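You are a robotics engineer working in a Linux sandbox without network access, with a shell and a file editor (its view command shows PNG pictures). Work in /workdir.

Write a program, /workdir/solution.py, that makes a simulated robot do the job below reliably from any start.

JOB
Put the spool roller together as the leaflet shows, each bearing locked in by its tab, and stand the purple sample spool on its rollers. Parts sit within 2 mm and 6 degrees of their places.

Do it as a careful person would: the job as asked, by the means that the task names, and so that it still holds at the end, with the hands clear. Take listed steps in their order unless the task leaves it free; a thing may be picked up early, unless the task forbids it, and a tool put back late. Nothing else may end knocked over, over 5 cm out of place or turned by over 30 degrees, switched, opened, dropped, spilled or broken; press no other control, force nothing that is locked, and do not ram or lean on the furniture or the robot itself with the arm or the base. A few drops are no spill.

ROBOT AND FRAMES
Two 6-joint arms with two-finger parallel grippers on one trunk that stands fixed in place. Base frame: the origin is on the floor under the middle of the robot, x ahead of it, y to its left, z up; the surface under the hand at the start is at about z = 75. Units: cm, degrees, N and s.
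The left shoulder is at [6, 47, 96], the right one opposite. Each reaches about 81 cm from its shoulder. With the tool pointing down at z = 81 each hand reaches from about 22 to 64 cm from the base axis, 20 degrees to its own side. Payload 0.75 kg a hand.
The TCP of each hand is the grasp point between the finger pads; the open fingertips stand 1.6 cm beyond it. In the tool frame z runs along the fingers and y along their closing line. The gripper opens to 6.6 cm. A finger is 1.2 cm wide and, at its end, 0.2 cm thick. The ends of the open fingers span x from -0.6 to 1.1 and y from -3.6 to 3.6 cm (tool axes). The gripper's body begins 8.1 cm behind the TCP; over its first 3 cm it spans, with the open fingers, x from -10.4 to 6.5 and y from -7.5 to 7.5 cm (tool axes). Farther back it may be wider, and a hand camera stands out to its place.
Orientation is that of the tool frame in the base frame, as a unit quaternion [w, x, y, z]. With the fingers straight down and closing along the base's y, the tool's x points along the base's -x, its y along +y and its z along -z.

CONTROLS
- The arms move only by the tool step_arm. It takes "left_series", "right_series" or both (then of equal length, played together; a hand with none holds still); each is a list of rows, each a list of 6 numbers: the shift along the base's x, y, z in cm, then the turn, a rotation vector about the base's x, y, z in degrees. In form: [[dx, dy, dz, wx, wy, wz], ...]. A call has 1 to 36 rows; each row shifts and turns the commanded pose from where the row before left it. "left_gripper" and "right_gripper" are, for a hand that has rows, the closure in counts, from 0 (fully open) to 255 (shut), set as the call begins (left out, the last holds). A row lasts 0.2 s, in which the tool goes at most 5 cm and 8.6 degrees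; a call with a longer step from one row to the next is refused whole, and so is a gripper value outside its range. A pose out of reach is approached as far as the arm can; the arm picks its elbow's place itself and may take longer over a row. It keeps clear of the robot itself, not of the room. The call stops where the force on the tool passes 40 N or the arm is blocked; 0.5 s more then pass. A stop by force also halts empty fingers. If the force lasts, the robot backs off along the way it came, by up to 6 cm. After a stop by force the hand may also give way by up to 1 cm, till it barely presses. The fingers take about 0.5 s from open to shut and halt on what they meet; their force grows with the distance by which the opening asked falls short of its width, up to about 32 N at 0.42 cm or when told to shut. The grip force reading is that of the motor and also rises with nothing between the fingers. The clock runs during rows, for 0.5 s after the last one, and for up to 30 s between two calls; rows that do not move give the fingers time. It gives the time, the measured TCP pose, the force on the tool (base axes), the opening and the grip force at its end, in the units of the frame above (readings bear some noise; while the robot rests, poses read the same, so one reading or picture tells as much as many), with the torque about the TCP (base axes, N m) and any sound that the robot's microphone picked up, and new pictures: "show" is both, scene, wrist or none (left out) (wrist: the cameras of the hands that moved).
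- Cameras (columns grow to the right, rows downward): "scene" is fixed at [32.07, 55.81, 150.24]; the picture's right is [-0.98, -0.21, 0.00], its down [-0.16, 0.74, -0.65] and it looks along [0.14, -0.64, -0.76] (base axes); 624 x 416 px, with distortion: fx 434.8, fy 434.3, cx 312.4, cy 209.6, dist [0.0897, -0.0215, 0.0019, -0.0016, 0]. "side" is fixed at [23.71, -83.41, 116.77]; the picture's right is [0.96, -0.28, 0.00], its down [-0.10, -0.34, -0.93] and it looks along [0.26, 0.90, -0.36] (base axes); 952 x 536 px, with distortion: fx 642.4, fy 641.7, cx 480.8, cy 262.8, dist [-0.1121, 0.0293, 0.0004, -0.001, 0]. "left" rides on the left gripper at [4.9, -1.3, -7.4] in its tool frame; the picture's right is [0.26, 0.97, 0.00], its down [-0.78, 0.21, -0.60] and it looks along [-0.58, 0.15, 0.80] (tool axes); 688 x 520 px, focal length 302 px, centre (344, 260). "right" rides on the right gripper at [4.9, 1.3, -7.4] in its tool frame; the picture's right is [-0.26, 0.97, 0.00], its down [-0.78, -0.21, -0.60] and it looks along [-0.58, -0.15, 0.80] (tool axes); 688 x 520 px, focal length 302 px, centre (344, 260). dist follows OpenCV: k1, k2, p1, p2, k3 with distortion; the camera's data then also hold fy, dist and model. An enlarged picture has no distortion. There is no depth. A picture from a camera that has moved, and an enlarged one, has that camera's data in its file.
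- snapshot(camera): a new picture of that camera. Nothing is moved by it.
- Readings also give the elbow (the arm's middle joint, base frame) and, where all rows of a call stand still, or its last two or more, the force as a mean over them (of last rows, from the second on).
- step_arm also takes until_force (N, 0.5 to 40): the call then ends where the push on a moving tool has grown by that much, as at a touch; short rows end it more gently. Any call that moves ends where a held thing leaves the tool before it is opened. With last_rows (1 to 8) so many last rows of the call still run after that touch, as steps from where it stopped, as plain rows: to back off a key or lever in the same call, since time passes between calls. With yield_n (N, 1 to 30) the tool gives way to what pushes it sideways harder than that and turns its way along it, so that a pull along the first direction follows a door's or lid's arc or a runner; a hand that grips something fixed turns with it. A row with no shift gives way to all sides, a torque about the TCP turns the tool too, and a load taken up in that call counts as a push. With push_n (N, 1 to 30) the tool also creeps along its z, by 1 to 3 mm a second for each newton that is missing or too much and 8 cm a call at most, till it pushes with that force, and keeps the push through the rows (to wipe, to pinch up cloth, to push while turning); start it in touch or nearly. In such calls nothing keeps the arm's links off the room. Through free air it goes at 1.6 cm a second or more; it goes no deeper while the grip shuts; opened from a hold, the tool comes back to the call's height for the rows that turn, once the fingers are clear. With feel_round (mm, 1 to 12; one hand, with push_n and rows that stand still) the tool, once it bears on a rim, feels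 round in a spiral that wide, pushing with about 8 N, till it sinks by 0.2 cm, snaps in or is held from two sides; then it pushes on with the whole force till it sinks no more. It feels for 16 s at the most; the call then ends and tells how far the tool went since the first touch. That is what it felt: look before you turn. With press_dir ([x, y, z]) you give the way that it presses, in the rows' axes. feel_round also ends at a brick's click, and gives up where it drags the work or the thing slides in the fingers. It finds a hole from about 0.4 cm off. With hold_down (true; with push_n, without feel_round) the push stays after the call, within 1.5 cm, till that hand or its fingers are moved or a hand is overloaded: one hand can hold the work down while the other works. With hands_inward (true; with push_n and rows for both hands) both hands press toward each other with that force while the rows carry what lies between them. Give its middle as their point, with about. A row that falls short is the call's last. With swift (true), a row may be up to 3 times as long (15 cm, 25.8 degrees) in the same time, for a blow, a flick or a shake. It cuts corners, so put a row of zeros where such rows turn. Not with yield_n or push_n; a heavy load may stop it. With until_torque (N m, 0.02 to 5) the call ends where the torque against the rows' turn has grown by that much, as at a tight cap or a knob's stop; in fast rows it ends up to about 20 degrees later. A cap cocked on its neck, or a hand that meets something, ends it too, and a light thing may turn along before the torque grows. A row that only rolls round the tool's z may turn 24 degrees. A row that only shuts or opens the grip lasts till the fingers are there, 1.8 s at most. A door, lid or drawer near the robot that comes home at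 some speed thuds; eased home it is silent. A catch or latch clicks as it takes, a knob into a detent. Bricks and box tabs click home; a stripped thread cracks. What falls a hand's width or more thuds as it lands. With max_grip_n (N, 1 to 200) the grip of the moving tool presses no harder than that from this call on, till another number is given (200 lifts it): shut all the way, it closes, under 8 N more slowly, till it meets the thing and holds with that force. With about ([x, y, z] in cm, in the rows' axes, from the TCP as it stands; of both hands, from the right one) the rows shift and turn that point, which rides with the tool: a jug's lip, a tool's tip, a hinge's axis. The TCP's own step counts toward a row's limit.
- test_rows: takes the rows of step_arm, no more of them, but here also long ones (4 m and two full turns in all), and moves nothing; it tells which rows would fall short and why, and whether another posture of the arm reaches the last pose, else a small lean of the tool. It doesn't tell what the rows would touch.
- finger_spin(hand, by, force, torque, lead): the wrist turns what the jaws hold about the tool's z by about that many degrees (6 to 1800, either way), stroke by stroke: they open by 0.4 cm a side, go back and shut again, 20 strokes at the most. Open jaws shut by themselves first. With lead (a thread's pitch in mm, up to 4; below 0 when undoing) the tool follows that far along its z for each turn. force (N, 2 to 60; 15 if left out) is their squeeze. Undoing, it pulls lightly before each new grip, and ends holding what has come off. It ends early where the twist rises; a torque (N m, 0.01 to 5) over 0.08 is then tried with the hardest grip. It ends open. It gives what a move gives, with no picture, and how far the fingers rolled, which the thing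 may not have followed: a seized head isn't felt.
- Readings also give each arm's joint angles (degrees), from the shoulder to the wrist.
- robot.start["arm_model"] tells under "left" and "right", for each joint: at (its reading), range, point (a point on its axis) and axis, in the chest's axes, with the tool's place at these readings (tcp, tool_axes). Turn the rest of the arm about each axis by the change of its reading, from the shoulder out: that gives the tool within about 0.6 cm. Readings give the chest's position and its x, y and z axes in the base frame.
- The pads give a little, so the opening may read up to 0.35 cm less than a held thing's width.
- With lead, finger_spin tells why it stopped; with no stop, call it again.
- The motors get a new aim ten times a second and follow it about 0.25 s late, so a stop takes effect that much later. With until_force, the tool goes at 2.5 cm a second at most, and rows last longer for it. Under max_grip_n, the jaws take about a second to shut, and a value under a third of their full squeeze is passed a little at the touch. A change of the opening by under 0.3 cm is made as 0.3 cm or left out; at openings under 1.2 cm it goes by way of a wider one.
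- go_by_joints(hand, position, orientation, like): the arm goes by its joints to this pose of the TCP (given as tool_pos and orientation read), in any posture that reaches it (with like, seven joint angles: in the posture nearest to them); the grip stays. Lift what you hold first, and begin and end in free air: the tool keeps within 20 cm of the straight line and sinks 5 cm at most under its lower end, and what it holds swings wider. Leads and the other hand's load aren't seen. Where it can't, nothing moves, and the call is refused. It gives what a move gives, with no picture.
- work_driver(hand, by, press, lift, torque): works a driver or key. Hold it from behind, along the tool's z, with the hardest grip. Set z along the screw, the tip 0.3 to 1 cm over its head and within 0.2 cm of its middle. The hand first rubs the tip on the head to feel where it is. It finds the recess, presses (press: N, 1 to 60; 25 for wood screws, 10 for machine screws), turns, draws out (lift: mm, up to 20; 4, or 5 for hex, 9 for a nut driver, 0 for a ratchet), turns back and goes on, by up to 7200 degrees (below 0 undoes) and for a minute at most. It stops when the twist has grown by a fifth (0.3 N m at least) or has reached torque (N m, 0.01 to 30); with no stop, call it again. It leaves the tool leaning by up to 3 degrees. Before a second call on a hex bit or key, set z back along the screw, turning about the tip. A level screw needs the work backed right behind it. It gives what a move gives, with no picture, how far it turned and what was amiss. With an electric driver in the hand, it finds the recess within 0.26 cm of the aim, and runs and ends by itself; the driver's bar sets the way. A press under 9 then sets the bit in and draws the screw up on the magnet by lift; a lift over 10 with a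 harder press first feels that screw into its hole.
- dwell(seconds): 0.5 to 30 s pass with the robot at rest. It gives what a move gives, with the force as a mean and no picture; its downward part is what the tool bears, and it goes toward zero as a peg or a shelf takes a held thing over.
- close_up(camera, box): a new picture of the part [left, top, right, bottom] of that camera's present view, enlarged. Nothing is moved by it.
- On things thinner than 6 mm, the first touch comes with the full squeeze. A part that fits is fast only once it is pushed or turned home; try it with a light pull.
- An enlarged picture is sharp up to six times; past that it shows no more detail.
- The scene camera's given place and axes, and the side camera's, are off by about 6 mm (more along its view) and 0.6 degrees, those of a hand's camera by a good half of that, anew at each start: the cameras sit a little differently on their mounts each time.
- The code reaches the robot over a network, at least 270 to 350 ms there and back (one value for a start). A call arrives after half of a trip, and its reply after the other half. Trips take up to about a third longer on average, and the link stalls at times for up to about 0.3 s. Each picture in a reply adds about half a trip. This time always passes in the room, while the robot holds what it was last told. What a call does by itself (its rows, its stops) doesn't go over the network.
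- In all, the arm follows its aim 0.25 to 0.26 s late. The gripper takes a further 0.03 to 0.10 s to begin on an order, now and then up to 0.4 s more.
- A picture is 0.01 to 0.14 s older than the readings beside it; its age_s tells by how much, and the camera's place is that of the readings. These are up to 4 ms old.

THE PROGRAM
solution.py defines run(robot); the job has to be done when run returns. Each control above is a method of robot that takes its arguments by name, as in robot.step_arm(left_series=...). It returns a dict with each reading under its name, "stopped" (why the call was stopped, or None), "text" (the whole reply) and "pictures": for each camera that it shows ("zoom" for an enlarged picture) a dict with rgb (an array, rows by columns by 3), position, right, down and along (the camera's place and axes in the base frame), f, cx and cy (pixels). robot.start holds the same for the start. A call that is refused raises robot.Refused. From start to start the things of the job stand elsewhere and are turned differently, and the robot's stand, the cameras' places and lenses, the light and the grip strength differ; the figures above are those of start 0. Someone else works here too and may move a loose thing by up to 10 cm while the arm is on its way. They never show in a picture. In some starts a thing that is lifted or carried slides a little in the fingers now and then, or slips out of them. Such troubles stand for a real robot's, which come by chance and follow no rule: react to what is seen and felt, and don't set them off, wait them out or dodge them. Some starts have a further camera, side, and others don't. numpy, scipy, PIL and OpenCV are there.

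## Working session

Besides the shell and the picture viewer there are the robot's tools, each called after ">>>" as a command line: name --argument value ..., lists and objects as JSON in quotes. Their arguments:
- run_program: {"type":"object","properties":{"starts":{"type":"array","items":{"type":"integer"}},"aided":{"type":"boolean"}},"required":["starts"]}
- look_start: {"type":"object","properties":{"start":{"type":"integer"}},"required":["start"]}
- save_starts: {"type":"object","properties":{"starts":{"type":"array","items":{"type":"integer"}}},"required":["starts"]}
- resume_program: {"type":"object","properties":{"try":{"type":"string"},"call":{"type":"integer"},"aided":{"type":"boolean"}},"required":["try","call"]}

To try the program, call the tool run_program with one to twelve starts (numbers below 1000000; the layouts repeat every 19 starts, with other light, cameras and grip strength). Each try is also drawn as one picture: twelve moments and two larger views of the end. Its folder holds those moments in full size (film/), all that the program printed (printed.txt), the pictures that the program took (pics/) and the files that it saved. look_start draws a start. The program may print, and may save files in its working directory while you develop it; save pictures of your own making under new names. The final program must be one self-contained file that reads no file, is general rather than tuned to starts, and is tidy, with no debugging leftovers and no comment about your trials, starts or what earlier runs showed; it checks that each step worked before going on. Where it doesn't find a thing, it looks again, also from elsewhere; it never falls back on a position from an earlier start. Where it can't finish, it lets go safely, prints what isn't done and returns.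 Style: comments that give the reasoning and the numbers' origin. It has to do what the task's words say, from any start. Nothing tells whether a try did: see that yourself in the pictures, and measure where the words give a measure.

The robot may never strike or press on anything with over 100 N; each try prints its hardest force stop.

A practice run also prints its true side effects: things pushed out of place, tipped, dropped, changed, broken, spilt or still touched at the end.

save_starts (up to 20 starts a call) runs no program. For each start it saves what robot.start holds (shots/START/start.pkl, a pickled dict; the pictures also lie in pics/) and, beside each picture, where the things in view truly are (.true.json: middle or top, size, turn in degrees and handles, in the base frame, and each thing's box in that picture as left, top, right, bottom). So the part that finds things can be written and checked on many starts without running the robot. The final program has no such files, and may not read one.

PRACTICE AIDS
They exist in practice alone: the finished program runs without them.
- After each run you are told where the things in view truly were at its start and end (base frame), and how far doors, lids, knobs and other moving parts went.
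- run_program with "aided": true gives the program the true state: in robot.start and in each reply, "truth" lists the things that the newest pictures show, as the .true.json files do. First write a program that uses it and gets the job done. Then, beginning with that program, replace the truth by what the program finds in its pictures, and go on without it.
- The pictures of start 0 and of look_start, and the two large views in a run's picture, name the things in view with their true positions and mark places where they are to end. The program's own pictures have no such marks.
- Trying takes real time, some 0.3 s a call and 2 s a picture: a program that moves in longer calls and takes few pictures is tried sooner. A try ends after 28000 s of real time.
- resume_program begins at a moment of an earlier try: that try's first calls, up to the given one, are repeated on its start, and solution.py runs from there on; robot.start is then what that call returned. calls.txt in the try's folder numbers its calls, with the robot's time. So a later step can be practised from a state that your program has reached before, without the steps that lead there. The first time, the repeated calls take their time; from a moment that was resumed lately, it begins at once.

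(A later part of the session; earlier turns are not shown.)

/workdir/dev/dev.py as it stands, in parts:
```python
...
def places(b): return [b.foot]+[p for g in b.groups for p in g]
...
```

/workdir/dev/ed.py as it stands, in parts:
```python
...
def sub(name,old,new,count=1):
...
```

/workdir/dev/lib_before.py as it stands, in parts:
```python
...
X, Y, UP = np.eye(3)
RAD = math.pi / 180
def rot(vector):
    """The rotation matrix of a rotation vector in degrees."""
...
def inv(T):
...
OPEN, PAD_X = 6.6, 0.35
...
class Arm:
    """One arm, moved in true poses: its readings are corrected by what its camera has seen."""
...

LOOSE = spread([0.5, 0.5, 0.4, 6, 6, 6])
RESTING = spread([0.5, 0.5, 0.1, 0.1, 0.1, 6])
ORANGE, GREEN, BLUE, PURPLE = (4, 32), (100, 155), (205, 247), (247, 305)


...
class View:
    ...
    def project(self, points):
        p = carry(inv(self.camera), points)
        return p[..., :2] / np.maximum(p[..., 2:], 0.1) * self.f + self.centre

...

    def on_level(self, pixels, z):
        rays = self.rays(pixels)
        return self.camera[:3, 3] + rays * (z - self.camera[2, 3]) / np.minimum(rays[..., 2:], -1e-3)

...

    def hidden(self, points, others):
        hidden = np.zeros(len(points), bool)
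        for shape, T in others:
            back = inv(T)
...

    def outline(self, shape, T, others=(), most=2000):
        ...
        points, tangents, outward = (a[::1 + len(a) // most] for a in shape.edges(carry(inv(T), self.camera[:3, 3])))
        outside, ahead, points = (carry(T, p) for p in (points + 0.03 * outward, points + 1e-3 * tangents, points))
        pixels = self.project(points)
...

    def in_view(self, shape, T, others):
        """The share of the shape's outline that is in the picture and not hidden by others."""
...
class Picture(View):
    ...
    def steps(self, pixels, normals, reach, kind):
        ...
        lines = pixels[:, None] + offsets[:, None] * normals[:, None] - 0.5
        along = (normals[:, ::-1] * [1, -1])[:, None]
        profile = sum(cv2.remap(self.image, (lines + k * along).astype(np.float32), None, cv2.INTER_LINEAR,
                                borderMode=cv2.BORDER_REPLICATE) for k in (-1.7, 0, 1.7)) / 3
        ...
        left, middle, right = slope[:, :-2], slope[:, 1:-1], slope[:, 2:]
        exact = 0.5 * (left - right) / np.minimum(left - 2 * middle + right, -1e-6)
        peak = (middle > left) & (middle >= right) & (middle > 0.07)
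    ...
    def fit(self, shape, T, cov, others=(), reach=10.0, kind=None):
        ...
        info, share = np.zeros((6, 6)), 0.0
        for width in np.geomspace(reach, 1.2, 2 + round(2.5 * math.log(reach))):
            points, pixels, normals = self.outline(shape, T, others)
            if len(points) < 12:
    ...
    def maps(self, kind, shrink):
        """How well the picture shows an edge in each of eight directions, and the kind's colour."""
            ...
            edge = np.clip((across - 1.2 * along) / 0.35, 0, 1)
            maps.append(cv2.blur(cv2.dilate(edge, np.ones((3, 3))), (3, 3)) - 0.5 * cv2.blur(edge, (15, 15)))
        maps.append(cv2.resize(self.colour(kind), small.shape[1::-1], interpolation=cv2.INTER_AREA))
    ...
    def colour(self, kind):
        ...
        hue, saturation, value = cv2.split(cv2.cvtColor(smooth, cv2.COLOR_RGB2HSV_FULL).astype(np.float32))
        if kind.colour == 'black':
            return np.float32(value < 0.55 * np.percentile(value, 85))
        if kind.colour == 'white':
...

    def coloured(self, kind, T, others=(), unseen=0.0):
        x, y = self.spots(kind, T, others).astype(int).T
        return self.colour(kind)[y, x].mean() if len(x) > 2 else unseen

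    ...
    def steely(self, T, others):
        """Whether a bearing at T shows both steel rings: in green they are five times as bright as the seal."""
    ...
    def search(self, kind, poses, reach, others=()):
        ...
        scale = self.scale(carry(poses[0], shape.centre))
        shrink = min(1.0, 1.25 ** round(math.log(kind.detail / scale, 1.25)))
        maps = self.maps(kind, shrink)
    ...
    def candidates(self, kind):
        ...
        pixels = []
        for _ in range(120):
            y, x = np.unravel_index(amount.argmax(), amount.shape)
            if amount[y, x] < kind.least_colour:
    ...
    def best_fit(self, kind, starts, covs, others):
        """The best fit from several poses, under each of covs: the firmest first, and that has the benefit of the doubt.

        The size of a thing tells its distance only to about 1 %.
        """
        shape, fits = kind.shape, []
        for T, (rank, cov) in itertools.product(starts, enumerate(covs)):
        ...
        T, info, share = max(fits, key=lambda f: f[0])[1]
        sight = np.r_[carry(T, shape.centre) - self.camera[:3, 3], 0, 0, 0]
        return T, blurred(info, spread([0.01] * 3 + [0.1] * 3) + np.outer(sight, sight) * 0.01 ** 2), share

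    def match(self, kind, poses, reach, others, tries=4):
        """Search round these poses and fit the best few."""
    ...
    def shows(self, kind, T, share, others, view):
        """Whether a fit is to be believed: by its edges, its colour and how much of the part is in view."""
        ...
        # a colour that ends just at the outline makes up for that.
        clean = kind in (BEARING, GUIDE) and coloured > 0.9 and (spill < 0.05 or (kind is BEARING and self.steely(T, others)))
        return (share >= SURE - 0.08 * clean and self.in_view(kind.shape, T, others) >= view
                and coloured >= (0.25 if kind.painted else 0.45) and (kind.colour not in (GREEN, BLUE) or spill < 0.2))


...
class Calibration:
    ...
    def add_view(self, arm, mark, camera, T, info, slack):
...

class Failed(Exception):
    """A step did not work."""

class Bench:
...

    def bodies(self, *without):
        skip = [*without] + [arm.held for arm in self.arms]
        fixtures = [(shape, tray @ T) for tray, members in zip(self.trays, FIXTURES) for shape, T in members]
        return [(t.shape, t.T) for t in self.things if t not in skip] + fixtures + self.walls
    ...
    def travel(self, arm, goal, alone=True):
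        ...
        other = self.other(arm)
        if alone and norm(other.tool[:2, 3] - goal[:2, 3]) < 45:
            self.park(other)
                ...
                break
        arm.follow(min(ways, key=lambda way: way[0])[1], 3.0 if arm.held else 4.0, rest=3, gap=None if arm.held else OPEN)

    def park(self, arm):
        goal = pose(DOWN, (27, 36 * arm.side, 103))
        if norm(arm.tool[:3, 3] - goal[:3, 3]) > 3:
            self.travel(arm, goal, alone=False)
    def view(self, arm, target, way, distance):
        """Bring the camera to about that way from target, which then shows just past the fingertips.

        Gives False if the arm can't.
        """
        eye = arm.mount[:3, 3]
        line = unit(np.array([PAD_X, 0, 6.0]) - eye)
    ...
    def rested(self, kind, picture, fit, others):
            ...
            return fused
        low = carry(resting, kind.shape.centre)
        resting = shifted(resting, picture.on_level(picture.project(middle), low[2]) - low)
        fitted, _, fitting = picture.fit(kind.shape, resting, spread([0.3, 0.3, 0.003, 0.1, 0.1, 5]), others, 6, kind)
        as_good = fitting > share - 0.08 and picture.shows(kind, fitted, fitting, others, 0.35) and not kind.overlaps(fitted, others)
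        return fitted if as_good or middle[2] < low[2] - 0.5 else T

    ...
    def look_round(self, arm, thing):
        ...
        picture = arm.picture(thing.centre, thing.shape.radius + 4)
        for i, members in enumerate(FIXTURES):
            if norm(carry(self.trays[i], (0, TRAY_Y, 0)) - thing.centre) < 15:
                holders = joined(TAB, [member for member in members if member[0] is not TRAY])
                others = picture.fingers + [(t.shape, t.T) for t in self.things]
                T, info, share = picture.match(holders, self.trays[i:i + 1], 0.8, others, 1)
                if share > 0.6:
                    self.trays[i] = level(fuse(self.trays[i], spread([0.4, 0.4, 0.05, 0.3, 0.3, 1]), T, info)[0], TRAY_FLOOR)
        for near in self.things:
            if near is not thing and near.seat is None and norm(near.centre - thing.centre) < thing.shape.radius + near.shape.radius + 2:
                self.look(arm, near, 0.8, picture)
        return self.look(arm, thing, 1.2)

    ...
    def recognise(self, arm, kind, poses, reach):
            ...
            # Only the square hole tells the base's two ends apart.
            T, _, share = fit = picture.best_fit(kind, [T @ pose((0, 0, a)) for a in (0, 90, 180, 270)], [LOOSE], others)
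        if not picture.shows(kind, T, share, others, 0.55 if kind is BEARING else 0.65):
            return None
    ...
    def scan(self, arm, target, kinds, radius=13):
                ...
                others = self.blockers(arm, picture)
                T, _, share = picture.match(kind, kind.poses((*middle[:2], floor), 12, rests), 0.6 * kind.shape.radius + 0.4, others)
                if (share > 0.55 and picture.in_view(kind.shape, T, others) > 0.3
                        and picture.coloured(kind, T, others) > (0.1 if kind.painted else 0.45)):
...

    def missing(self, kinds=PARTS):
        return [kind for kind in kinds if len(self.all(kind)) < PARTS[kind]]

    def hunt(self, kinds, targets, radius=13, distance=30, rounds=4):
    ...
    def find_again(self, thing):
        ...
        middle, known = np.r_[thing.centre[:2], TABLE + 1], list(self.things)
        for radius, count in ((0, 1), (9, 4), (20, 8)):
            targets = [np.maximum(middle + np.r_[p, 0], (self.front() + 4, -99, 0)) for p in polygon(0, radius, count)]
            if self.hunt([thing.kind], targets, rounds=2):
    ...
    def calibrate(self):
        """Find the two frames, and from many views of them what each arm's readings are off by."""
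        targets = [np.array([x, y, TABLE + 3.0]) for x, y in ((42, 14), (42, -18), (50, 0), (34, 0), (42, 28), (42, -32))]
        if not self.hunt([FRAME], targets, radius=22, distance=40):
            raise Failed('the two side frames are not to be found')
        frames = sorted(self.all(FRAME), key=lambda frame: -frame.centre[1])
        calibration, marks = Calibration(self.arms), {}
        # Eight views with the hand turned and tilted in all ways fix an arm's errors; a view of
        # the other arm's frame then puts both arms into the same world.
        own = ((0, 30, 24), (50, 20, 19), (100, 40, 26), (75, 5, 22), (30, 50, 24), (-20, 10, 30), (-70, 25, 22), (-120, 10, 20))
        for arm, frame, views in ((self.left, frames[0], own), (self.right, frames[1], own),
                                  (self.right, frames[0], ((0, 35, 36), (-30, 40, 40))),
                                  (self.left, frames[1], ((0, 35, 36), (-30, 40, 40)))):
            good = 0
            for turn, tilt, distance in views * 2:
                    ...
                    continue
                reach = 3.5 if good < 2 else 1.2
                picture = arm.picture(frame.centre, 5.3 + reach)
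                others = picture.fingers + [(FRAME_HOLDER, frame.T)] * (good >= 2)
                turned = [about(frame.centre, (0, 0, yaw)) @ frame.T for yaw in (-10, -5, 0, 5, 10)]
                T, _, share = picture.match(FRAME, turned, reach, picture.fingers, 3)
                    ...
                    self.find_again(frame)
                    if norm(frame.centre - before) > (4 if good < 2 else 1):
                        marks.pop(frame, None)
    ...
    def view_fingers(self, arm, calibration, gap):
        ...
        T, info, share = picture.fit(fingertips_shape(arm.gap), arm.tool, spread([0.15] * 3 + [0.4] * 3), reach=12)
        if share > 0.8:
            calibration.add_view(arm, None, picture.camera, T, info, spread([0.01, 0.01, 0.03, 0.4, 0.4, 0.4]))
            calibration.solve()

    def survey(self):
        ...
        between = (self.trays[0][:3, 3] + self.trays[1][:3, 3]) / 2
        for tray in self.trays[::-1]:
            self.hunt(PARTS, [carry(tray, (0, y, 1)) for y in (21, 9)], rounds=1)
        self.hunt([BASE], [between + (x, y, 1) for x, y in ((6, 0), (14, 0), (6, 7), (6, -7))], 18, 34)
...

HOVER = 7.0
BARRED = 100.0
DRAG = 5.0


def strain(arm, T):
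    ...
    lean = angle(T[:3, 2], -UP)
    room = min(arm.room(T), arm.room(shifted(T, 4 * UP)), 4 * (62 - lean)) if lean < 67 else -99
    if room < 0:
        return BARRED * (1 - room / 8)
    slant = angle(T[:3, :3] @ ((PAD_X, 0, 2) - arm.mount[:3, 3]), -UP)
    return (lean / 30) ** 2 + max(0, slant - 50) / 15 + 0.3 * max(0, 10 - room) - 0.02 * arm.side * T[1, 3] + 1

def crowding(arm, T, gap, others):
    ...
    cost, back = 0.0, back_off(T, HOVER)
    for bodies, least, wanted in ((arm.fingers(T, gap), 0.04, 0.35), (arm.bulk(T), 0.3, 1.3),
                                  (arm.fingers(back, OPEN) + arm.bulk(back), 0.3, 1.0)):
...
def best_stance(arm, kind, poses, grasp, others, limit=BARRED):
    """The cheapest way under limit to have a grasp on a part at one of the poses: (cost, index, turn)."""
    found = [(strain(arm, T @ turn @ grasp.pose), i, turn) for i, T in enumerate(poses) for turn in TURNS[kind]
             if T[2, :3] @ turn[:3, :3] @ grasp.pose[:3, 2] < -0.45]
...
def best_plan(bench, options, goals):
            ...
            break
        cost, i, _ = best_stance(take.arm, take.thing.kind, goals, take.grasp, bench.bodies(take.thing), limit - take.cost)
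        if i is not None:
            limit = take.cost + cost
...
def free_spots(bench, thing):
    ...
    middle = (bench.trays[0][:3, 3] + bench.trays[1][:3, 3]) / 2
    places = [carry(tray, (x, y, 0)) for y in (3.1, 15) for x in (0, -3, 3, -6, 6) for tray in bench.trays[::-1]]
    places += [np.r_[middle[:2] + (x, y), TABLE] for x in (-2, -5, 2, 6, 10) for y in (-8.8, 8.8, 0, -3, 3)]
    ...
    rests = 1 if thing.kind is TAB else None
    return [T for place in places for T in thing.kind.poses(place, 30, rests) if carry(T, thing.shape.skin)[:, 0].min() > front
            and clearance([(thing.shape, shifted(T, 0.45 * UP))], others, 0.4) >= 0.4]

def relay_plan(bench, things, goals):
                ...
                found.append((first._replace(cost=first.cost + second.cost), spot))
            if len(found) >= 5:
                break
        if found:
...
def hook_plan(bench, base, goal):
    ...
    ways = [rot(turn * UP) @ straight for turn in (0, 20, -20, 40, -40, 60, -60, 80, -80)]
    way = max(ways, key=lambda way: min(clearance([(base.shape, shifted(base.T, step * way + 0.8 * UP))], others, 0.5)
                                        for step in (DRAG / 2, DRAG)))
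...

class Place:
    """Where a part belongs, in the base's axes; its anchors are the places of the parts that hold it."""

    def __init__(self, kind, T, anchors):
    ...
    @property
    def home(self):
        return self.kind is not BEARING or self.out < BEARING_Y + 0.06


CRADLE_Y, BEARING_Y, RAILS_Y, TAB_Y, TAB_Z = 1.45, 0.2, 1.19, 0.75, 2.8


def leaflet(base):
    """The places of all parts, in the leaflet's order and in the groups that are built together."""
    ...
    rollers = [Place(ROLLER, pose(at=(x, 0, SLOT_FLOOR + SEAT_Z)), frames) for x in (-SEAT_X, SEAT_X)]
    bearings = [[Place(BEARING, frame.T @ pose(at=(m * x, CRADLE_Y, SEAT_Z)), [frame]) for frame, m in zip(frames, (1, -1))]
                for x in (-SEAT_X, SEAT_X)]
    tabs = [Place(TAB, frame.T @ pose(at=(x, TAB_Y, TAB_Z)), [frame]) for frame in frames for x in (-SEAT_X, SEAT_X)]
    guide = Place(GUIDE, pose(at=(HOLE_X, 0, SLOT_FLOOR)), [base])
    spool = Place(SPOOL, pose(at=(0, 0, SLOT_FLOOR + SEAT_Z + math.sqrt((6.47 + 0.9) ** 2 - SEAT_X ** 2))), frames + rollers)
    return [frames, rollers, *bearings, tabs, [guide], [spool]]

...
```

```bash
cd /workdir/dev; cat > /tmp/edit40.py <<'EOF'
from ed import sub
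F='40'
sub(F,'''LOOSE = spread([0.5, 0.5, 0.4, 6, 6, 6])
RESTING = spread([0.5, 0.5, 0.1, 0.1, 0.1, 6])
ORANGE, GREEN, BLUE, PURPLE = (4, 32), (100, 155), (205, 247), (247, 305)
''','''# ---------------------------------------------------------------------------------------- Pictures
# Thresholds on colours and on the quality of a fit lie between the values that pictures of the
# parts give and those of their surroundings.

# What a fit may change after a search, whose steps are 12 degrees: all, or only what a floor leaves free.
LOOSE = spread([0.5, 0.5, 0.4, 6, 6, 6])
RESTING = spread([0.5, 0.5, 0.1, 0.1, 0.1, 6])
# The hues of frames, guide, tabs and spool in degrees, wide enough for the cameras' colour casts.
ORANGE, GREEN, BLUE, PURPLE = (4, 32), (100, 155), (205, 247), (247, 305)
# The share of a model's edge points that a true fit lays on edges; a chance fit stays under 0.6.
SURE = 0.7
''')
sub(F,'''    def on_level(self, pixels, z):
''','''    def on_level(self, pixels, z):
        """Where the rays of these pixels meet that height."""
''')
sub(F,'''    def hidden(self, points, others):
''','''    def hidden(self, points, others):
        """Which points lie behind one of the others, a list of (shape, pose)."""
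''')
sub(F,'''        outside, ahead, points = (carry''','''        # An edge is tested for hiding 0.3 mm outside the body, so that it does not hide itself.
        outside, ahead, points = (carry''')
sub(F,'''        along = (normals[:, ::-1] * [1, -1])[:, None]
''','''        # Three lines side by side average out the grain, which is left with slopes under 0.07.
        along = (normals[:, ::-1] * [1, -1])[:, None]
''')
sub(F,'''        exact = 0.5 *''','''        # A parabola through three slopes gives a step's place to a fraction of a pixel.
        exact = 0.5 *''')
sub(F,'''        for width in np.geomspace(reach, 1.2, 2 + round(2.5 * math.log(reach))):
''','''        # Each point takes the strongest step within a width that shrinks to the blur of an edge.
        for width in np.geomspace(reach, 1.2, 2 + round(2.5 * math.log(reach))):
''')
sub(F,'''            p = carry(inv(self.camera), points)
            pull =''','''            # J: how far a nudge of the shape moves each point along its normal, in pixels.
            p = carry(inv(self.camera), points)
            pull =''')
sub(F,'''            maps.append(cv2.blur(cv2.dilate(''','''            # Widened, as the poses searched are coarse; less the local mean, so that clutter scores nothing.
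            maps.append(cv2.blur(cv2.dilate(''')
sub(F,'''        if kind.colour == 'black':
''','''        # Most of a picture is bench or tray, so its 85th percentile of brightness stands for the light.
        if kind.colour == 'black':
''')
sub(F,'''    def coloured(self, kind, T, others=(), unseen=0.0):
''','''    def coloured(self, kind, T, others=(), unseen=0.0):
        """The share of those spots that have the colour, or unseen if they are hidden."""
''')
sub(F,'''        shrink = min(1.0, 1.25 **''','''        # Scales come in steps of a quarter, so that the maps of one serve several searches.
        shrink = min(1.0, 1.25 **''')
sub(F,'''        for _ in range(120):
''','''        # The strongest first, and each blanks out a part's size round it; seals compete with many reddish specks.
        for _ in range(120):
''')
sub(F,'''        """The best fit from several poses, under each of covs: the firmest first, and that has the benefit of the doubt.

        The size of a thing tells its distance only to about 1 %.
        """
''','''        """The best fit from several poses under each of covs; the first of those has the benefit of the doubt."""
''')
sub(F,'''        sight = np.r_[carry(T, shape.centre) - self.camera[:3, 3], 0, 0, 0]
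''','''        # The model is good to 0.1 mm at best, and the size of a thing tells its distance only to 1 %.
        sight = np.r_[carry(T, shape.centre) - self.camera[:3, 3], 0, 0, 0]
''')
sub(F,'''        clean = kind in (BEARING, GUIDE) and coloured > 0.9 and (spill < 0.05 or (kind is BEARING and self.steely(T, others)))
        return (share >= SURE - 0.08 * clean and self.in_view(kind.shape, T, others) >= view
                and coloured >= (0.25 if kind.painted else 0.45) and (kind.colour not in (GREEN, BLUE) or spill < 0.2))
''','''        clean = (kind in (BEARING, GUIDE) and coloured > 0.9
                 and (spill < 0.05 or (kind is BEARING and self.steely(T, others))))
        # Tabs and guide are so plain that a wrong pose can fit inside them; their colour then spills over.
        return (share >= SURE - 0.08 * clean and self.in_view(kind.shape, T, others) >= view
                and coloured >= (0.25 if kind.painted else 0.45) and (kind.colour not in (GREEN, BLUE) or spill < 0.2))
''')
EOF
cat ed.py; PYTHONPATH=. python3 /tmp/edit40.py; grep -n "heading(" *.py | grep -v "^lib" | cut -c1-110 | head -20; cat lint.py; cat dbg.py | head -40
```

```text
import sys
def sub(name,old,new,count=1):
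    import glob
    p,=glob.glob(f'/workdir/dev/src/{name}*.py') if name[0].isdigit() else [f'/workdir/dev/{name}']
    s=open(p).read()
    assert s.count(old)>=1,(name,old[:70])
    assert count==0 or s.count(old)==count,(name,s.count(old),old[:70])
    open(p,'w').write(s.replace(old,new))
cp.py:8:print([ (t[:3,3],round(heading(t),1)) for t in d['trays']])
dev.py:72:wrap(Hands,'drag',lambda b,r,base,goal: print('  dragged',base.centre,heading(base.T)),lambda b,base
e.py:8:sub('dev.py','''wrap(Hands,'put_down',''','''wrap(Hands,'drag',lambda b,r,base,goal: print('  dragged',
e13.py:10:    for t in b.things: print('thing',t.kind.name,t.centre,t.T[2,:3],round(heading(t.T)))
off.py:37:    pl=best_plan(b,takes(b,[base]),goals) or relay_plan(b,[base],goals); print(l,'base',base.T[:2,3]
t21.py:3:    b=load(run,cp); base,=b.all(BASE); print(run,base.T[:3,3],heading(base.T))
t23.py:20:    return l,T0[:2,3],round(heading(T0)),middle[0].__round__(1),' '.join(out)
import ast,builtins,sys
src=open(sys.argv[1] if sys.argv[1:] else 'lib.py').read(); t=ast.parse(src)
defined=set(dir(builtins)); attrs=set(); used=[]; uattr=[]
for n in ast.walk(t):
    if isinstance(n,(ast.FunctionDef,ast.ClassDef)): defined.add(n.name); attrs.add(n.name)
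    elif isinstance(n,ast.arg): defined.add(n.arg)
    elif isinstance(n,ast.Name): (defined.add(n.id) if not isinstance(n.ctx,ast.Load) else used.append(n))
    elif isinstance(n,ast.alias): defined.add((n.asname or n.name).split('.')[0])
    elif isinstance(n,ast.ExceptHandler) and n.name: defined.add(n.name)
    elif isinstance(n,ast.Attribute): (attrs.add(n.attr) if not isinstance(n.ctx,ast.Load) else uattr.append(n))
print('undefined',{(n.id,n.lineno) for n in used if n.id not in defined})
print('attrs',{(n.attr,n.lineno) for n in uattr if isinstance(n.value,ast.Name) and n.value.id in('self','arm','picture','place','thing','kind','p','bench') and n.attr not in attrs|{'face'}})
names={n.id for n in used}|{n.attr for n in uattr}
print('unused',[n.name for n in ast.walk(t) if isinstance(n,(ast.FunctionDef,ast.ClassDef)) and n.name not in names and not n.name.startswith('__')],
 [x.id for n in t.body if isinstance(n,ast.Assign) for x in ast.walk(n) if isinstance(x,ast.Name) and isinstance(x.ctx,ast.Store) and x.id not in names])
import pickle, time
np.set_printoptions(precision=2, suppress=True, linewidth=170)
def draw(pic,items,others=(),im=None,col=(0,255,0)):
    if im is None: im=np.uint8((pic.rgb[:,:,::-1]/255.)**.75*255).copy()
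    for shape,T in items:
        P,u,n=pic.outline(shape,T,others)
        for p,m in zip(u-0.5,n):
            t=np.array([m[1],-m[0]])*1.2
            cv2.line(im,tuple(np.int32((p-t)*16)),tuple(np.int32((p+t)*16)),col,1,cv2.LINE_AA,4)
    return im
```

```bash
cd /workdir/dev; cat >> dbg.py <<'EOF'
def heading(T): return math.atan2(T[1,0],T[0,0])/RAD
EOF
head -5 cp.py off.py ld.py | cut -c1-140
cat > src/50_kinds.py <<'EOF'
# ------------------------------------------------------------------------------ Parts and their grasps

class Kind:
    """A kind of part: its shape, its colour and the ways in which it can rest on a floor.

    Each of rests is a turn from upright, and the heading after which it looks the same. detail is
    the pixels a centimetre that a search needs to tell its edges apart. least_colour is how much
    of a patch of its size has its colour at the least.
    """

    def __init__(self, name, shape, rests, colour, detail, spots=None, least_colour=0.3):
        self.name, self.shape, self.colour, self.detail = name, shape, colour, detail
        self.least_colour, self.height = least_colour, shape.high[2] - shape.low[2]
        # The colour shows at spots on the surface or, if the part is all of that colour, throughout.
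        grid = np.random.default_rng(0).uniform(shape.low, shape.high, (1000, 3))
        self.inside = grid[shape.distance(grid) < -0.05][:60]
        self.painted = spots is not None
        self.spots = spots if self.painted else self.inside
        self.rests = []
        for turn, period in rests:
            points = carry(pose(turn), shape.skin)
            self.rests.append((pose(turn, -np.r_[(rot(turn) @ shape.centre)[:2], points[:, 2].min()]), period))

    def settled(self, T, floor):
        """The pose nearest to T in which the part rests on that floor."""
        up = T[:3, :3] @ min((rest[2, :3] for rest, _ in self.rests), key=lambda up: angle(up, T[2, :3]))
        T = about(carry(T, self.shape.centre), unit(np.cross(up, UP)) * angle(up, UP)) @ T
        return shifted(T, UP * (floor - carry(T, self.shape.points)[:, 2].min()))

    def overlaps(self, T, bodies):
        """Whether the part at T would share much of its room with one of the bodies."""
        return any(np.mean(shape.distance(carry(inv(U) @ T, self.inside)) < 0) > 0.3 for shape, U in bodies)

    def poses(self, place, step=12, rests=None):
        """The part at a place on a floor, at every step of heading, in so many of its ways to rest."""
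        return [pose((0, 0, yaw), place) @ rest
                for rest, period in self.rests[:rests] for yaw in np.arange(0, period, step)]


FRAME = Kind('frame', frame_shape(), [((0, 0, 0), 360), ((90, 0, 0), 360), ((-90, 0, 0), 360)], ORANGE, 7)
ROLLER = Kind('roller', roller_shape(), [((0, 0, 0), 180)], 'white', 9)
# Only the narrow seals of a bearing are red, and only the filament of the spool is purple.
BEARING = Kind('bearing', bearing_shape(), [((0, 0, 0), 180), ((90, 0, 0), 1)], 'red', 18,
               np.vstack([lift('y', polygon(0, 0.76, 16), y) for y in (-0.36, 0.36)]), 0.04)
SPOOL = Kind('spool', spool_shape(), [((0, 0, 0), 180), ((90, 0, 0), 1)], PURPLE, 5,
             np.vstack([lift('y', polygon(0, 5.75, 24), y) for y in (-1.4, 0, 1.4)]))
# A tab lies on its head and the end of its blade, the guide on its ring and its foot; hence the odd angles.
TAB = Kind('tab', tab_shape(), [((79.3, 0, 0), 360), ((0, 0, 0), 180), ((180, 0, 0), 180)], BLUE, 12)
GUIDE = Kind('guide', guide_shape(), [((0, 0, 0), 180), ((0, 90, 0), 360), ((84, 0, 0), 360)], GREEN, 12)
BASE = Kind('base', base_shape(), [((0, 0, 0), 360)], 'black', 6)
# The leaflet's list, with what is easiest to recognise first: known parts explain what hides the rest.
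PARTS = {FRAME: 2, SPOOL: 1, BASE: 1, TAB: 4, GUIDE: 1, ROLLER: 2, BEARING: 4}

# What is fixed on the two trays, as obstacles: (shape, x, y), from the holder of the tray's frame and with
# y toward its middle. Both have rails for a roller and holders for two bearings and two tabs, in mirror
# image; the left one has the guide's holder besides, the right one the spool's rails.
FRAME_HOLDER = holder_shape(5.25, 0.6, 0.3, 0.8)
TRAY, TRAY_Y = tray_shape(), 13.02
ON_BOTH = [(FRAME_HOLDER, 0, 0), (TRAY, 0, TRAY_Y), (rails_shape(0.85, 1.25, 3.5, 0.25), 6.2, 9.02),
           *[(holder_shape(0.8, 0.37, 0.3, 0.35), x, 6.02) for x in (0, -5)],
           *[(holder_shape(1.53, 0.18, 0.3, 0.8), x, 10.82) for x in (0, -5.5)]]
FIXTURES = [[(shape, pose(at=(x * side, y, 0))) for shape, x, y in ON_BOTH + [own]]
            for side, own in ((1, (holder_shape(0.57, 0.68, 0.28, 0.67), 0, 21.02)),
                              (-1, (rails_shape(2.35, 2.85, 3.0, 0.5), 0, 21.82)))]


def grasp_pose(point, closing, ahead, depth):
    """The tool's pose with the middle of its pads on point and its tips depth beyond that."""
    R = np.array([np.cross(closing, ahead), closing, ahead]).T
    return pose(R, point - R @ (PAD_X, 0, 1.6 - depth))


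# The tool's pose in the part's axes, the part's width there, the fingers' gap on the way in, and a cost.
# Costs only rank choices; 1 is about as bad as leaning the hand by 30 degrees.
Grasp = collections.namedtuple('Grasp', 'pose width gap cost')


def fan(point, closing, width, depth, leans, cost=0.0, slacks=(0.9, 0.5), ahead=-UP, flipped=0.0):
    """Grasps on one pair of faces that lean about the closing line, the camera on either side.

    The fingers open wider than the part by one of slacks; a narrow one is for tight places.
    """
    return [Grasp(grasp_pose(np.array(point), m * closing, rot(closing * lean) @ ahead, depth), width, width + slack,
                  cost + 1.5 * i + flipped * (m < 0))
            for lean in leans for m in (1, -1) for i, slack in enumerate(slacks)]


# Points and widths come from the shapes; depths keep the tips off the floor and off what the part goes into.
GRASPS = {
    # The base is twice as wide as the fingers open, so they go into its slots and take the rib between.
    BASE: (fan((0, 0, 1.0), Y, 6.06, 0.3, (0, -15, 15), 0, [0.54])
           + fan((0, 0, 1.15), Y, 6.06, 0.25, (-30, 30, -42, 42), 0, [0.54])),
    # By the plate between the rails; over plate and a rail; or, if it lies flat, by the end beyond a slot.
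    FRAME: (fan((0, 0, 4.4), Y, 1.13, 0.55, [0], 0, [1.2]) + fan((0, 0, 4.75), Y, 1.13, 0.45, (-12, 12), 0.5, [1.2])
            + [g for x in (-1.45, 1.45) for g in fan((x, 0.31, 4.5), Y, 1.76, 0.6, (-35, -20, 20, 35), 1.5, [1.2])]
            + [g for x in (-4.3, 4.3) for g in fan((x, 0, 4.7), X, 1.78, 0.35, (-45, 45), 6, [0.4])]),
    ROLLER: fan((0, 0, 0), X, 1.8, 0.45, (0, 12, 24, 36)),
    # By the outer half of the rim and from outside, so that the fingers clear the rails; the rest is for relays.
    BEARING: (fan((0, 0.5, 0), X, 2.2, 0.35, (-25, -32), flipped=5) + fan((0, 0.4, 0), X, 2.2, 0.25, (-45, -55), 2)
              + fan((0, 0, 0.5), Y, 0.7, 0.3, [0], 1) + fan((0, 0.15, 0), X, 2.2, 0.3, (-90, -75), 3)),
    # By the head's ends or its faces; one that lies in a tight place also by the head's top and ledge, or by the blade.
    TAB: (fan((0, 0, 3.1), X, 2.2, 0.35, (0, 15)) + fan((0, 0, 3.25), X, 2.2, 0.25, (30, 40, 50, 60))
          + fan((0, 0, 3.35), X, 2.2, 0.25, (75, 90, 105)) + fan((0, 0, 3.35), X, 2.2, 0.25, [116], 1, [0.9])
          + fan((0, 0, 3.0), Y, 1.2, 0.4, (0, 15, 30), 0.3)
          + [g for lean in (-35, -20, 0, 20, 35)
             for g in fan((0.3 * np.sign(lean), 0.17 + 0.5 * abs(math.sin(lean * RAD)), 3.0),
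                          UP, 1.2, 0, [lean], 2, [1.0], -Y)]
          + fan((0, 0, 1.8), X, 3.0, 0.2, (-15, 15), 3, ahead=-Y)
          + fan((0, 0, 1.8), X, 3.0, 0.05, (-30, 30, -45, 45), 3, ahead=-Y)),
    # By the ring's faces or its rim.
    GUIDE: fan((0, 0, 3.75), X, 1.0, 0.6, (0, 15, 30, 45)) + fan((0, 0, 3.6), Y, 2.0, 0.35, (0, 15, 30, 45), 1),
    # Across both flanges near the top, so that it hangs.
    SPOOL: fan((0, 0, 5.4), Y, 5.0, 0.9, (0, 15, 30, 42), 0, [1.6]),
}
# The turns that leave a part as it is; each grasp may be taken under any of them.
FLIPS = [np.eye(4), pose((0, 0, 180))]
SPINS = [pose((0, spin, 0)) @ flip for spin in range(-180, 180, 12) for flip in FLIPS]
TURNS = {BASE: FLIPS[:1], FRAME: FLIPS[:1], ROLLER: SPINS, BEARING: SPINS, TAB: FLIPS, GUIDE: FLIPS, SPOOL: FLIPS}


class Thing:
    """A part at pose T. Once it is built in, seat is its pose on the base. tried are the tool poses that took it."""

    def __init__(self, kind, T):
        self.kind, self.shape, self.T, self.seat = kind, kind.shape, T, None
        self.tried = []

    @property
    def centre(self):
        return carry(self.T, self.shape.centre)


def joined(kind, members):
    """Several (shape, pose) as a kind of their own, to be sought by the colour of kind."""
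    group = copy.copy(kind)
    group.shape = Group(members)
    group.spots = np.vstack([np.zeros((0, 3))] + [carry(T, kind.spots) for shape, T in members if shape is kind.shape])
    return group


EOF
cat > /tmp/edit60.py <<'EOF'
from ed import sub
F='60'
sub(F,'''ERROR_SIGMAS = np''','''# ------------------------------------------------------------------------------------- Calibration

# How large each of Arm.errors is likely to be. The robot's description gives the totals: the hand is
# off by some millimetres and 2 to 6 degrees, and its camera by a good 3 mm and 0.3 degrees.
ERROR_SIGMAS = np''')
sub(F,'''        """A thing whose height and tilt are known, as it rests on a floor."""
''','''        """Note a thing whose height and tilt are known, as it rests on a floor; gives its number."""
        # Its pose as now reckoned, and as first seen.
''')
sub(F,'''        """Note a fit; mark None stands for the arm's own fingers, which belong at its tool."""
''','''        """Note a fit, good to the covariance slack at best; mark None stands for the arm's own fingers."""
''')
sub(F,'''        """Gives each view's misfit, in deviations."""
''','''        """Bring errors and marks into line with all views; gives each view's misfit, in deviations."""
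        # A mark may be anywhere on its floor, but hardly above it or tilted.
''')
sub(F,'''                T, J = camera @ seen, np.zeros((6, len(sigmas)))
''','''                # J: how each unknown moves the thing as seen, against where it belongs.
                T, J = camera @ seen, np.zeros((6, len(sigmas)))
''')
sub(F,'''                weight = weight / (1''','''                # A view that is off by much more than two deviations is a wrong fit, and counts less.
                weight = weight / (1''')
EOF
PYTHONPATH=. python3 /tmp/edit60.py; grep -n "^# ---" src/*.py | awk -F: '{print $1, length($3)}'
```

```text
==> cp.py <==
import pickle,sys
from lib import *
np.set_printoptions(precision=2,suppress=True,linewidth=170)
KINDS={k.name:k for k in PARTS}
d=pickle.load(open(sys.argv[1],'rb'))

==> off.py <==
# offline planner check on the survey checkpoints
import sys,pickle,glob,time; sys.path.insert(0,'/workdir/dev')
from lib import *
np.set_printoptions(precision=1,suppress=True,linewidth=170)
KINDS={k.name:k for k in PARTS}

==> ld.py <==
import sys,json,glob; sys.path.insert(0,'/workdir/dev')
exec(open('/workdir/dev/lib.py').read()); exec(open('/workdir/dev/dbg.py').read())
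_src=open('/workdir/dev/dev.py').read(); exec(_src[:_src.index('def wrap')])
START=pickle.load(open('/workdir/shots/0/start.pkl','rb'))
class R: start=START; n=0; Refused=KeyError
src/10_geo.py 99
src/20_shapes.py 99
src/20_shapes.py 101
src/30_arm.py 99
src/40_vision.py 99
src/50_kinds.py 103
src/60_calib.py 99
```

```bash
cd /workdir/dev; for f in cp.py off.py; do sed -i 's/^from lib import \*$/from lib import *\ndef heading(T): return math.atan2(T[1,0],T[0,0])\/RAD/' $f; done
cat > /tmp/edit70.py <<'EOF'
from ed import sub
F='70'
sub(F,'''class Failed(Exception):
''','''# ----- Looking and finding

class Failed(Exception):
''')
sub(F,'''    def bodies(self, *without):
''','''    def bodies(self, *without):
        """All obstacles as (shape, pose), but for these things and those in the hands."""
''')
sub(F,'''        if alone and norm(''','''        # Hands that are 45 cm apart can't meet with their bodies or forearms.
        if alone and norm(''')
sub(F,'''        arm.follow(min(ways, key=lambda way: way[0])[1], 3.0 if arm.held else 4.0, rest=3, gap=None if arm.held else OPEN)
''','''        path = min(ways, key=lambda way: way[0])[1]
        # A row may be 5 cm long; a load goes more gently.
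        arm.follow(path, 3.0 if arm.held else 4.0, rest=3, gap=None if arm.held else OPEN)
''')
sub(F,'''    def park(self, arm):
''','''    def park(self, arm):
        """Take a hand to its own side, high over the bench and clear of all that the other one does."""
''')
sub(F,'''        """Bring the camera to about that way from target, which then shows just past the fingertips.

        Gives False if the arm can't.
        """
''','''        """Bring the camera to about that way and distance from target; gives False if the arm can't."""
        # The target is to show 6 cm beyond the TCP, where the fingers hide nothing.
''')
sub(F,'''        low = carry(resting, kind.shape.centre)
''','''        # Distance is what a picture tells worst: try the pose on the floor that lies on the same sight line.
        low = carry(resting, kind.shape.centre)
''')
sub(F,'''        as_good = fitting > share - 0.08 and picture.shows(kind, fitted, fitting, others, 0.35) and not kind.overlaps(fitted, others)
''','''        as_good = (fitting > share - 0.08 and picture.shows(kind, fitted, fitting, others, 0.35)
                   and not kind.overlaps(fitted, others))
''')
sub(F,'''        for i, members in enumerate(FIXTURES):
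            if norm(carry(self.trays[i], (0, TRAY_Y, 0)) - thing.centre) < 15:
                holders = joined(TAB, [member for member in members if member[0] is not TRAY])
                others = picture.fingers + [(t.shape, t.T) for t in self.things]
                T, info, share = picture.match(holders, self.trays[i:i + 1], 0.8, others, 1)
                if share > 0.6:
                    self.trays[i] = level(fuse(self.trays[i], spread([0.4, 0.4, 0.05, 0.3, 0.3, 1]), T, info)[0], TRAY_FLOOR)
        for near in self.things:
            if near is not thing and near.seat is None and norm(near.centre - thing.centre) < thing.shape.radius + near.shape.radius + 2:
                self.look(arm, near, 0.8, picture)
''','''        for i, (tray, members) in enumerate(zip(self.trays, FIXTURES)):
            # The trays are loose, and slip by up to 4 mm when a frame is drawn out of its holder.
            if norm(carry(tray, (0, TRAY_Y, 0)) - thing.centre) < 15:
                holders = joined(TAB, [member for member in members if member[0] is not TRAY])
                others = picture.fingers + [(t.shape, t.T) for t in self.things]
                T, info, share = picture.match(holders, [tray], 0.8, others, 1)
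                if share > 0.6:
                    self.trays[i] = level(fuse(tray, spread([0.4, 0.4, 0.05, 0.3, 0.3, 1]), T, info)[0], TRAY_FLOOR)
        for near in self.things:
            gap = norm(near.centre - thing.centre) - thing.shape.radius - near.shape.radius
            if near is not thing and near.seat is None and gap < 2:
                self.look(arm, near, 0.8, picture)
''')
sub(F,'''            T, _, share = fit = picture.best_fit(kind, [T @ pose((0, 0, a)) for a in (0, 90, 180, 270)], [LOOSE], others)
''','''            quarters = [T @ pose((0, 0, turn)) for turn in (0, 90, 180, 270)]
            T, _, share = fit = picture.best_fit(kind, quarters, [LOOSE], others)
''')
sub(F,'''                T, _, share = picture.match(kind, kind.poses((*middle[:2], floor), 12, rests), 0.6 * kind.shape.radius + 0.4, others)
''','''                poses = kind.poses((*middle[:2], floor), 12, rests)
                T, _, share = picture.match(kind, poses, 0.6 * kind.shape.radius + 0.4, others)
                # A hint is enough here, as the enlarged picture decides.
''')
sub(F,'''    def missing(self, kinds=PARTS):
''','''    def missing(self, kinds=PARTS):
        """Those of the kinds of which fewer parts are known than the leaflet lists."""
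''')
sub(F,'''        for radius, count in ((0, 1), (9, 4), (20, 8)):
''','''        # A picture covers 13 cm round its target, and someone may have moved the thing by 10.
        for radius, count in ((0, 1), (9, 4), (20, 8)):
''')
sub(F,'''        targets = [np.array([x, y, TABLE + 3.0]) for x, y in ((42, 14), (42, -18), (50, 0), (34, 0), (42, 28), (42, -32))]
        if not self.hunt([FRAME], targets, radius=22, distance=40):
''','''        # Together these wide views cover all of the bench that the hands reach.
        places = ((42, 14), (42, -18), (50, 0), (34, 0), (42, 28), (42, -32))
        if not self.hunt([FRAME], [np.array([x, y, TABLE + 3.0]) for x, y in places], radius=22, distance=40):
''')
sub(F,'''        # Eight views with the hand turned and tilted in all ways fix an arm's errors; a view of
        # the other arm's frame then puts both arms into the same world.
        own = ((0, 30, 24), (50, 20, 19), (100, 40, 26), (75, 5, 22), (30, 50, 24), (-20, 10, 30), (-70, 25, 22), (-120, 10, 20))
        for arm, frame, views in ((self.left, frames[0], own), (self.right, frames[1], own),
                                  (self.right, frames[0], ((0, 35, 36), (-30, 40, 40))),
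                                  (self.left, frames[1], ((0, 35, 36), (-30, 40, 40)))):
''','''        # Views are (turn, tilt, distance). Eight with the hand turned and tilted in all ways fix an
        # arm's errors; two of the other arm's frame then put both arms into the same world.
        own = ((0, 30, 24), (50, 20, 19), (100, 40, 26), (75, 5, 22),
               (30, 50, 24), (-20, 10, 30), (-70, 25, 22), (-120, 10, 20))
        across = ((0, 35, 36), (-30, 40, 40))
        for arm, frame, views in ((self.left, frames[0], own), (self.right, frames[1], own),
                                  (self.right, frames[0], across), (self.left, frames[1], across)):
''')
sub(F,'''                reach = 3.5 if good < 2 else 1.2
                picture = arm.picture(frame.centre, 5.3 + reach)
                others = picture.fingers + [(FRAME_HOLDER, frame.T)] * (good >= 2)
''','''                # Till two views are in, the hand's error of up to 6 degrees puts the frame 3 cm off.
                reach = 3.5 if good < 2 else 1.2
                picture = arm.picture(frame.centre, 5.3 + reach)
''')
sub(F,'''                    if norm(frame.centre - before) > (4''','''                    # A frame that someone has moved is a new mark.
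                    if norm(frame.centre - before) > (4''')
sub(F,'''        if share > 0.8:
            calibration.add_view(arm, None''','''        if share > 0.8:
            # So small a shape tells its place well, but hardly its turn.
            calibration.add_view(arm, None''')
sub(F,'''        for tray in self.trays[::-1]:
            self.hunt(''','''        # Two pictures cover a tray. Only what is still missing then is sought from other sides, and farther off.
        for tray in self.trays[::-1]:
            self.hunt(''')

F='80'
sub(F,'''HOVER = 7.0
BARRED = 100.0
DRAG = 5.0
''','''# ----- Choosing arm and grasp
# Choices are ranked by a cost (see Grasp); the weights only trade one comfort against another.

# From this far behind its grasp a part shows whole between the open fingers.
HOVER = 7.0
# The cost of what can't be done; it grows on from there by how far it is off.
BARRED = 100.0
# The base is dragged by this much at a time, and then sought again.
DRAG = 5.0
''')
sub(F,'''    room = min(arm.room(T), arm.room(shifted(T, 4 * UP)), 4 * (62 - lean)) if lean < 67 else -99
''','''    # The hand has to rise by 4 cm from there, and beyond a lean of 62 degrees its body meets the bench.
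    room = min(arm.room(T), arm.room(shifted(T, 4 * UP)), 4 * (62 - lean)) if lean < 67 else -99
''')
sub(F,'''    return (lean / 30) ** 2''','''    # Other things being equal, each arm keeps to its own side.
    return (lean / 30) ** 2''')
sub(F,'''    for bodies, least, wanted in (''','''    # The fingertips are steered to a millimetre and may brush a thing; the bulk is known less exactly.
    for bodies, least, wanted in (''')
sub(F,'''    found = [(strain(arm, T @ turn @ grasp.pose), i, turn)''','''    # Only hands that point down to within 63 degrees are worth a look.
    found = [(strain(arm, T @ turn @ grasp.pose), i, turn)''')
sub(F,'''        cost, i, _ = best_stance(take.arm, take.thing.kind, goals, take.grasp, bench.bodies(take.thing), limit - take.cost)
''','''        others = bench.bodies(take.thing)
        cost, i, _ = best_stance(take.arm, take.thing.kind, goals, take.grasp, others, limit - take.cost)
''')
sub(F,'''    places = [carry(tray, (x, y, 0))''','''    # On a tray, two strips run between the rows of holders.
    places = [carry(tray, (x, y, 0))''')
sub(F,'''    return [T for place in places for T in thing.kind.poses(place, 30, rests) if carry(T, thing.shape.skin)[:, 0].min() > front
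            and clearance(''','''    # It is tested lifted off its floor, which would else count as an obstacle.
    return [T for place in places for T in thing.kind.poses(place, 30, rests)
            if carry(T, thing.shape.skin)[:, 0].min() > front
            and clearance(''')
sub(F,'''            if len(found) >= 5:
''','''            # The world doesn't wait, so the best of a few has to do.
            if len(found) >= 5:
''')
sub(F,'''    way = max(ways, key=''','''    # The straightest of the ways on which the base passes the trays.
    way = max(ways, key=''')
sub(F,'''class Place:
    """Where a part belongs, in the base's axes; its anchors are the places of the parts that hold it."""
''','''# ----- The leaflet

# In a frame's axes (see frame_shape): the middle of a bearing on its cradle and in its pocket,
# the outer face of the rails, and the foot of a tab between them.
CRADLE_Y, BEARING_Y, RAILS_Y, TAB_Y, TAB_Z = 1.45, 0.2, 1.19, 0.75, 2.8


class Place:
    """Where a part belongs, in the base's axes; its anchors are the places of the parts that hold it."""
''')
sub(F,'''    def home(self):
''','''    def home(self):
        """Whether the part is all the way in; a bearing that is 0.6 mm short still lets the tab pass."""
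''')
sub(F,'''CRADLE_Y, BEARING_Y, RAILS_Y, TAB_Y, TAB_Z = 1.45, 0.2, 1.19, 0.75, 2.8


def leaflet''','''def leaflet''')
sub(F,'''    bearings = [[Place(BEARING, frame.T @ pose(at=(m * x, CRADLE_Y, SEAT_Z)), [frame]) for frame, m in zip(frames, (1, -1))]
                for x in (-SEAT_X, SEAT_X)]
''','''    # The two bearings of a roller are set on their cradles, and then pushed in together.
    bearings = [[Place(BEARING, frame.T @ pose(at=(m * x, CRADLE_Y, SEAT_Z)), [frame])
                 for frame, m in zip(frames, (1, -1))] for x in (-SEAT_X, SEAT_X)]
''')
sub(F,'''    spool = Place(SPOOL, pose(at=(0, 0, SLOT_FLOOR + SEAT_Z + math.sqrt((6.47 + 0.9) ** 2 - SEAT_X ** 2))), frames + rollers)
''','''    # The spool's rims touch both rollers' bodies; its axis comes to lie 7.37 cm from theirs.
    spool = Place(SPOOL, pose(at=(0, 0, SLOT_FLOOR + SEAT_Z + math.sqrt(7.37 ** 2 - SEAT_X ** 2))), frames + rollers)
''')
EOF
PYTHONPATH=. python3 /tmp/edit70.py
```

```text
(no output)
```

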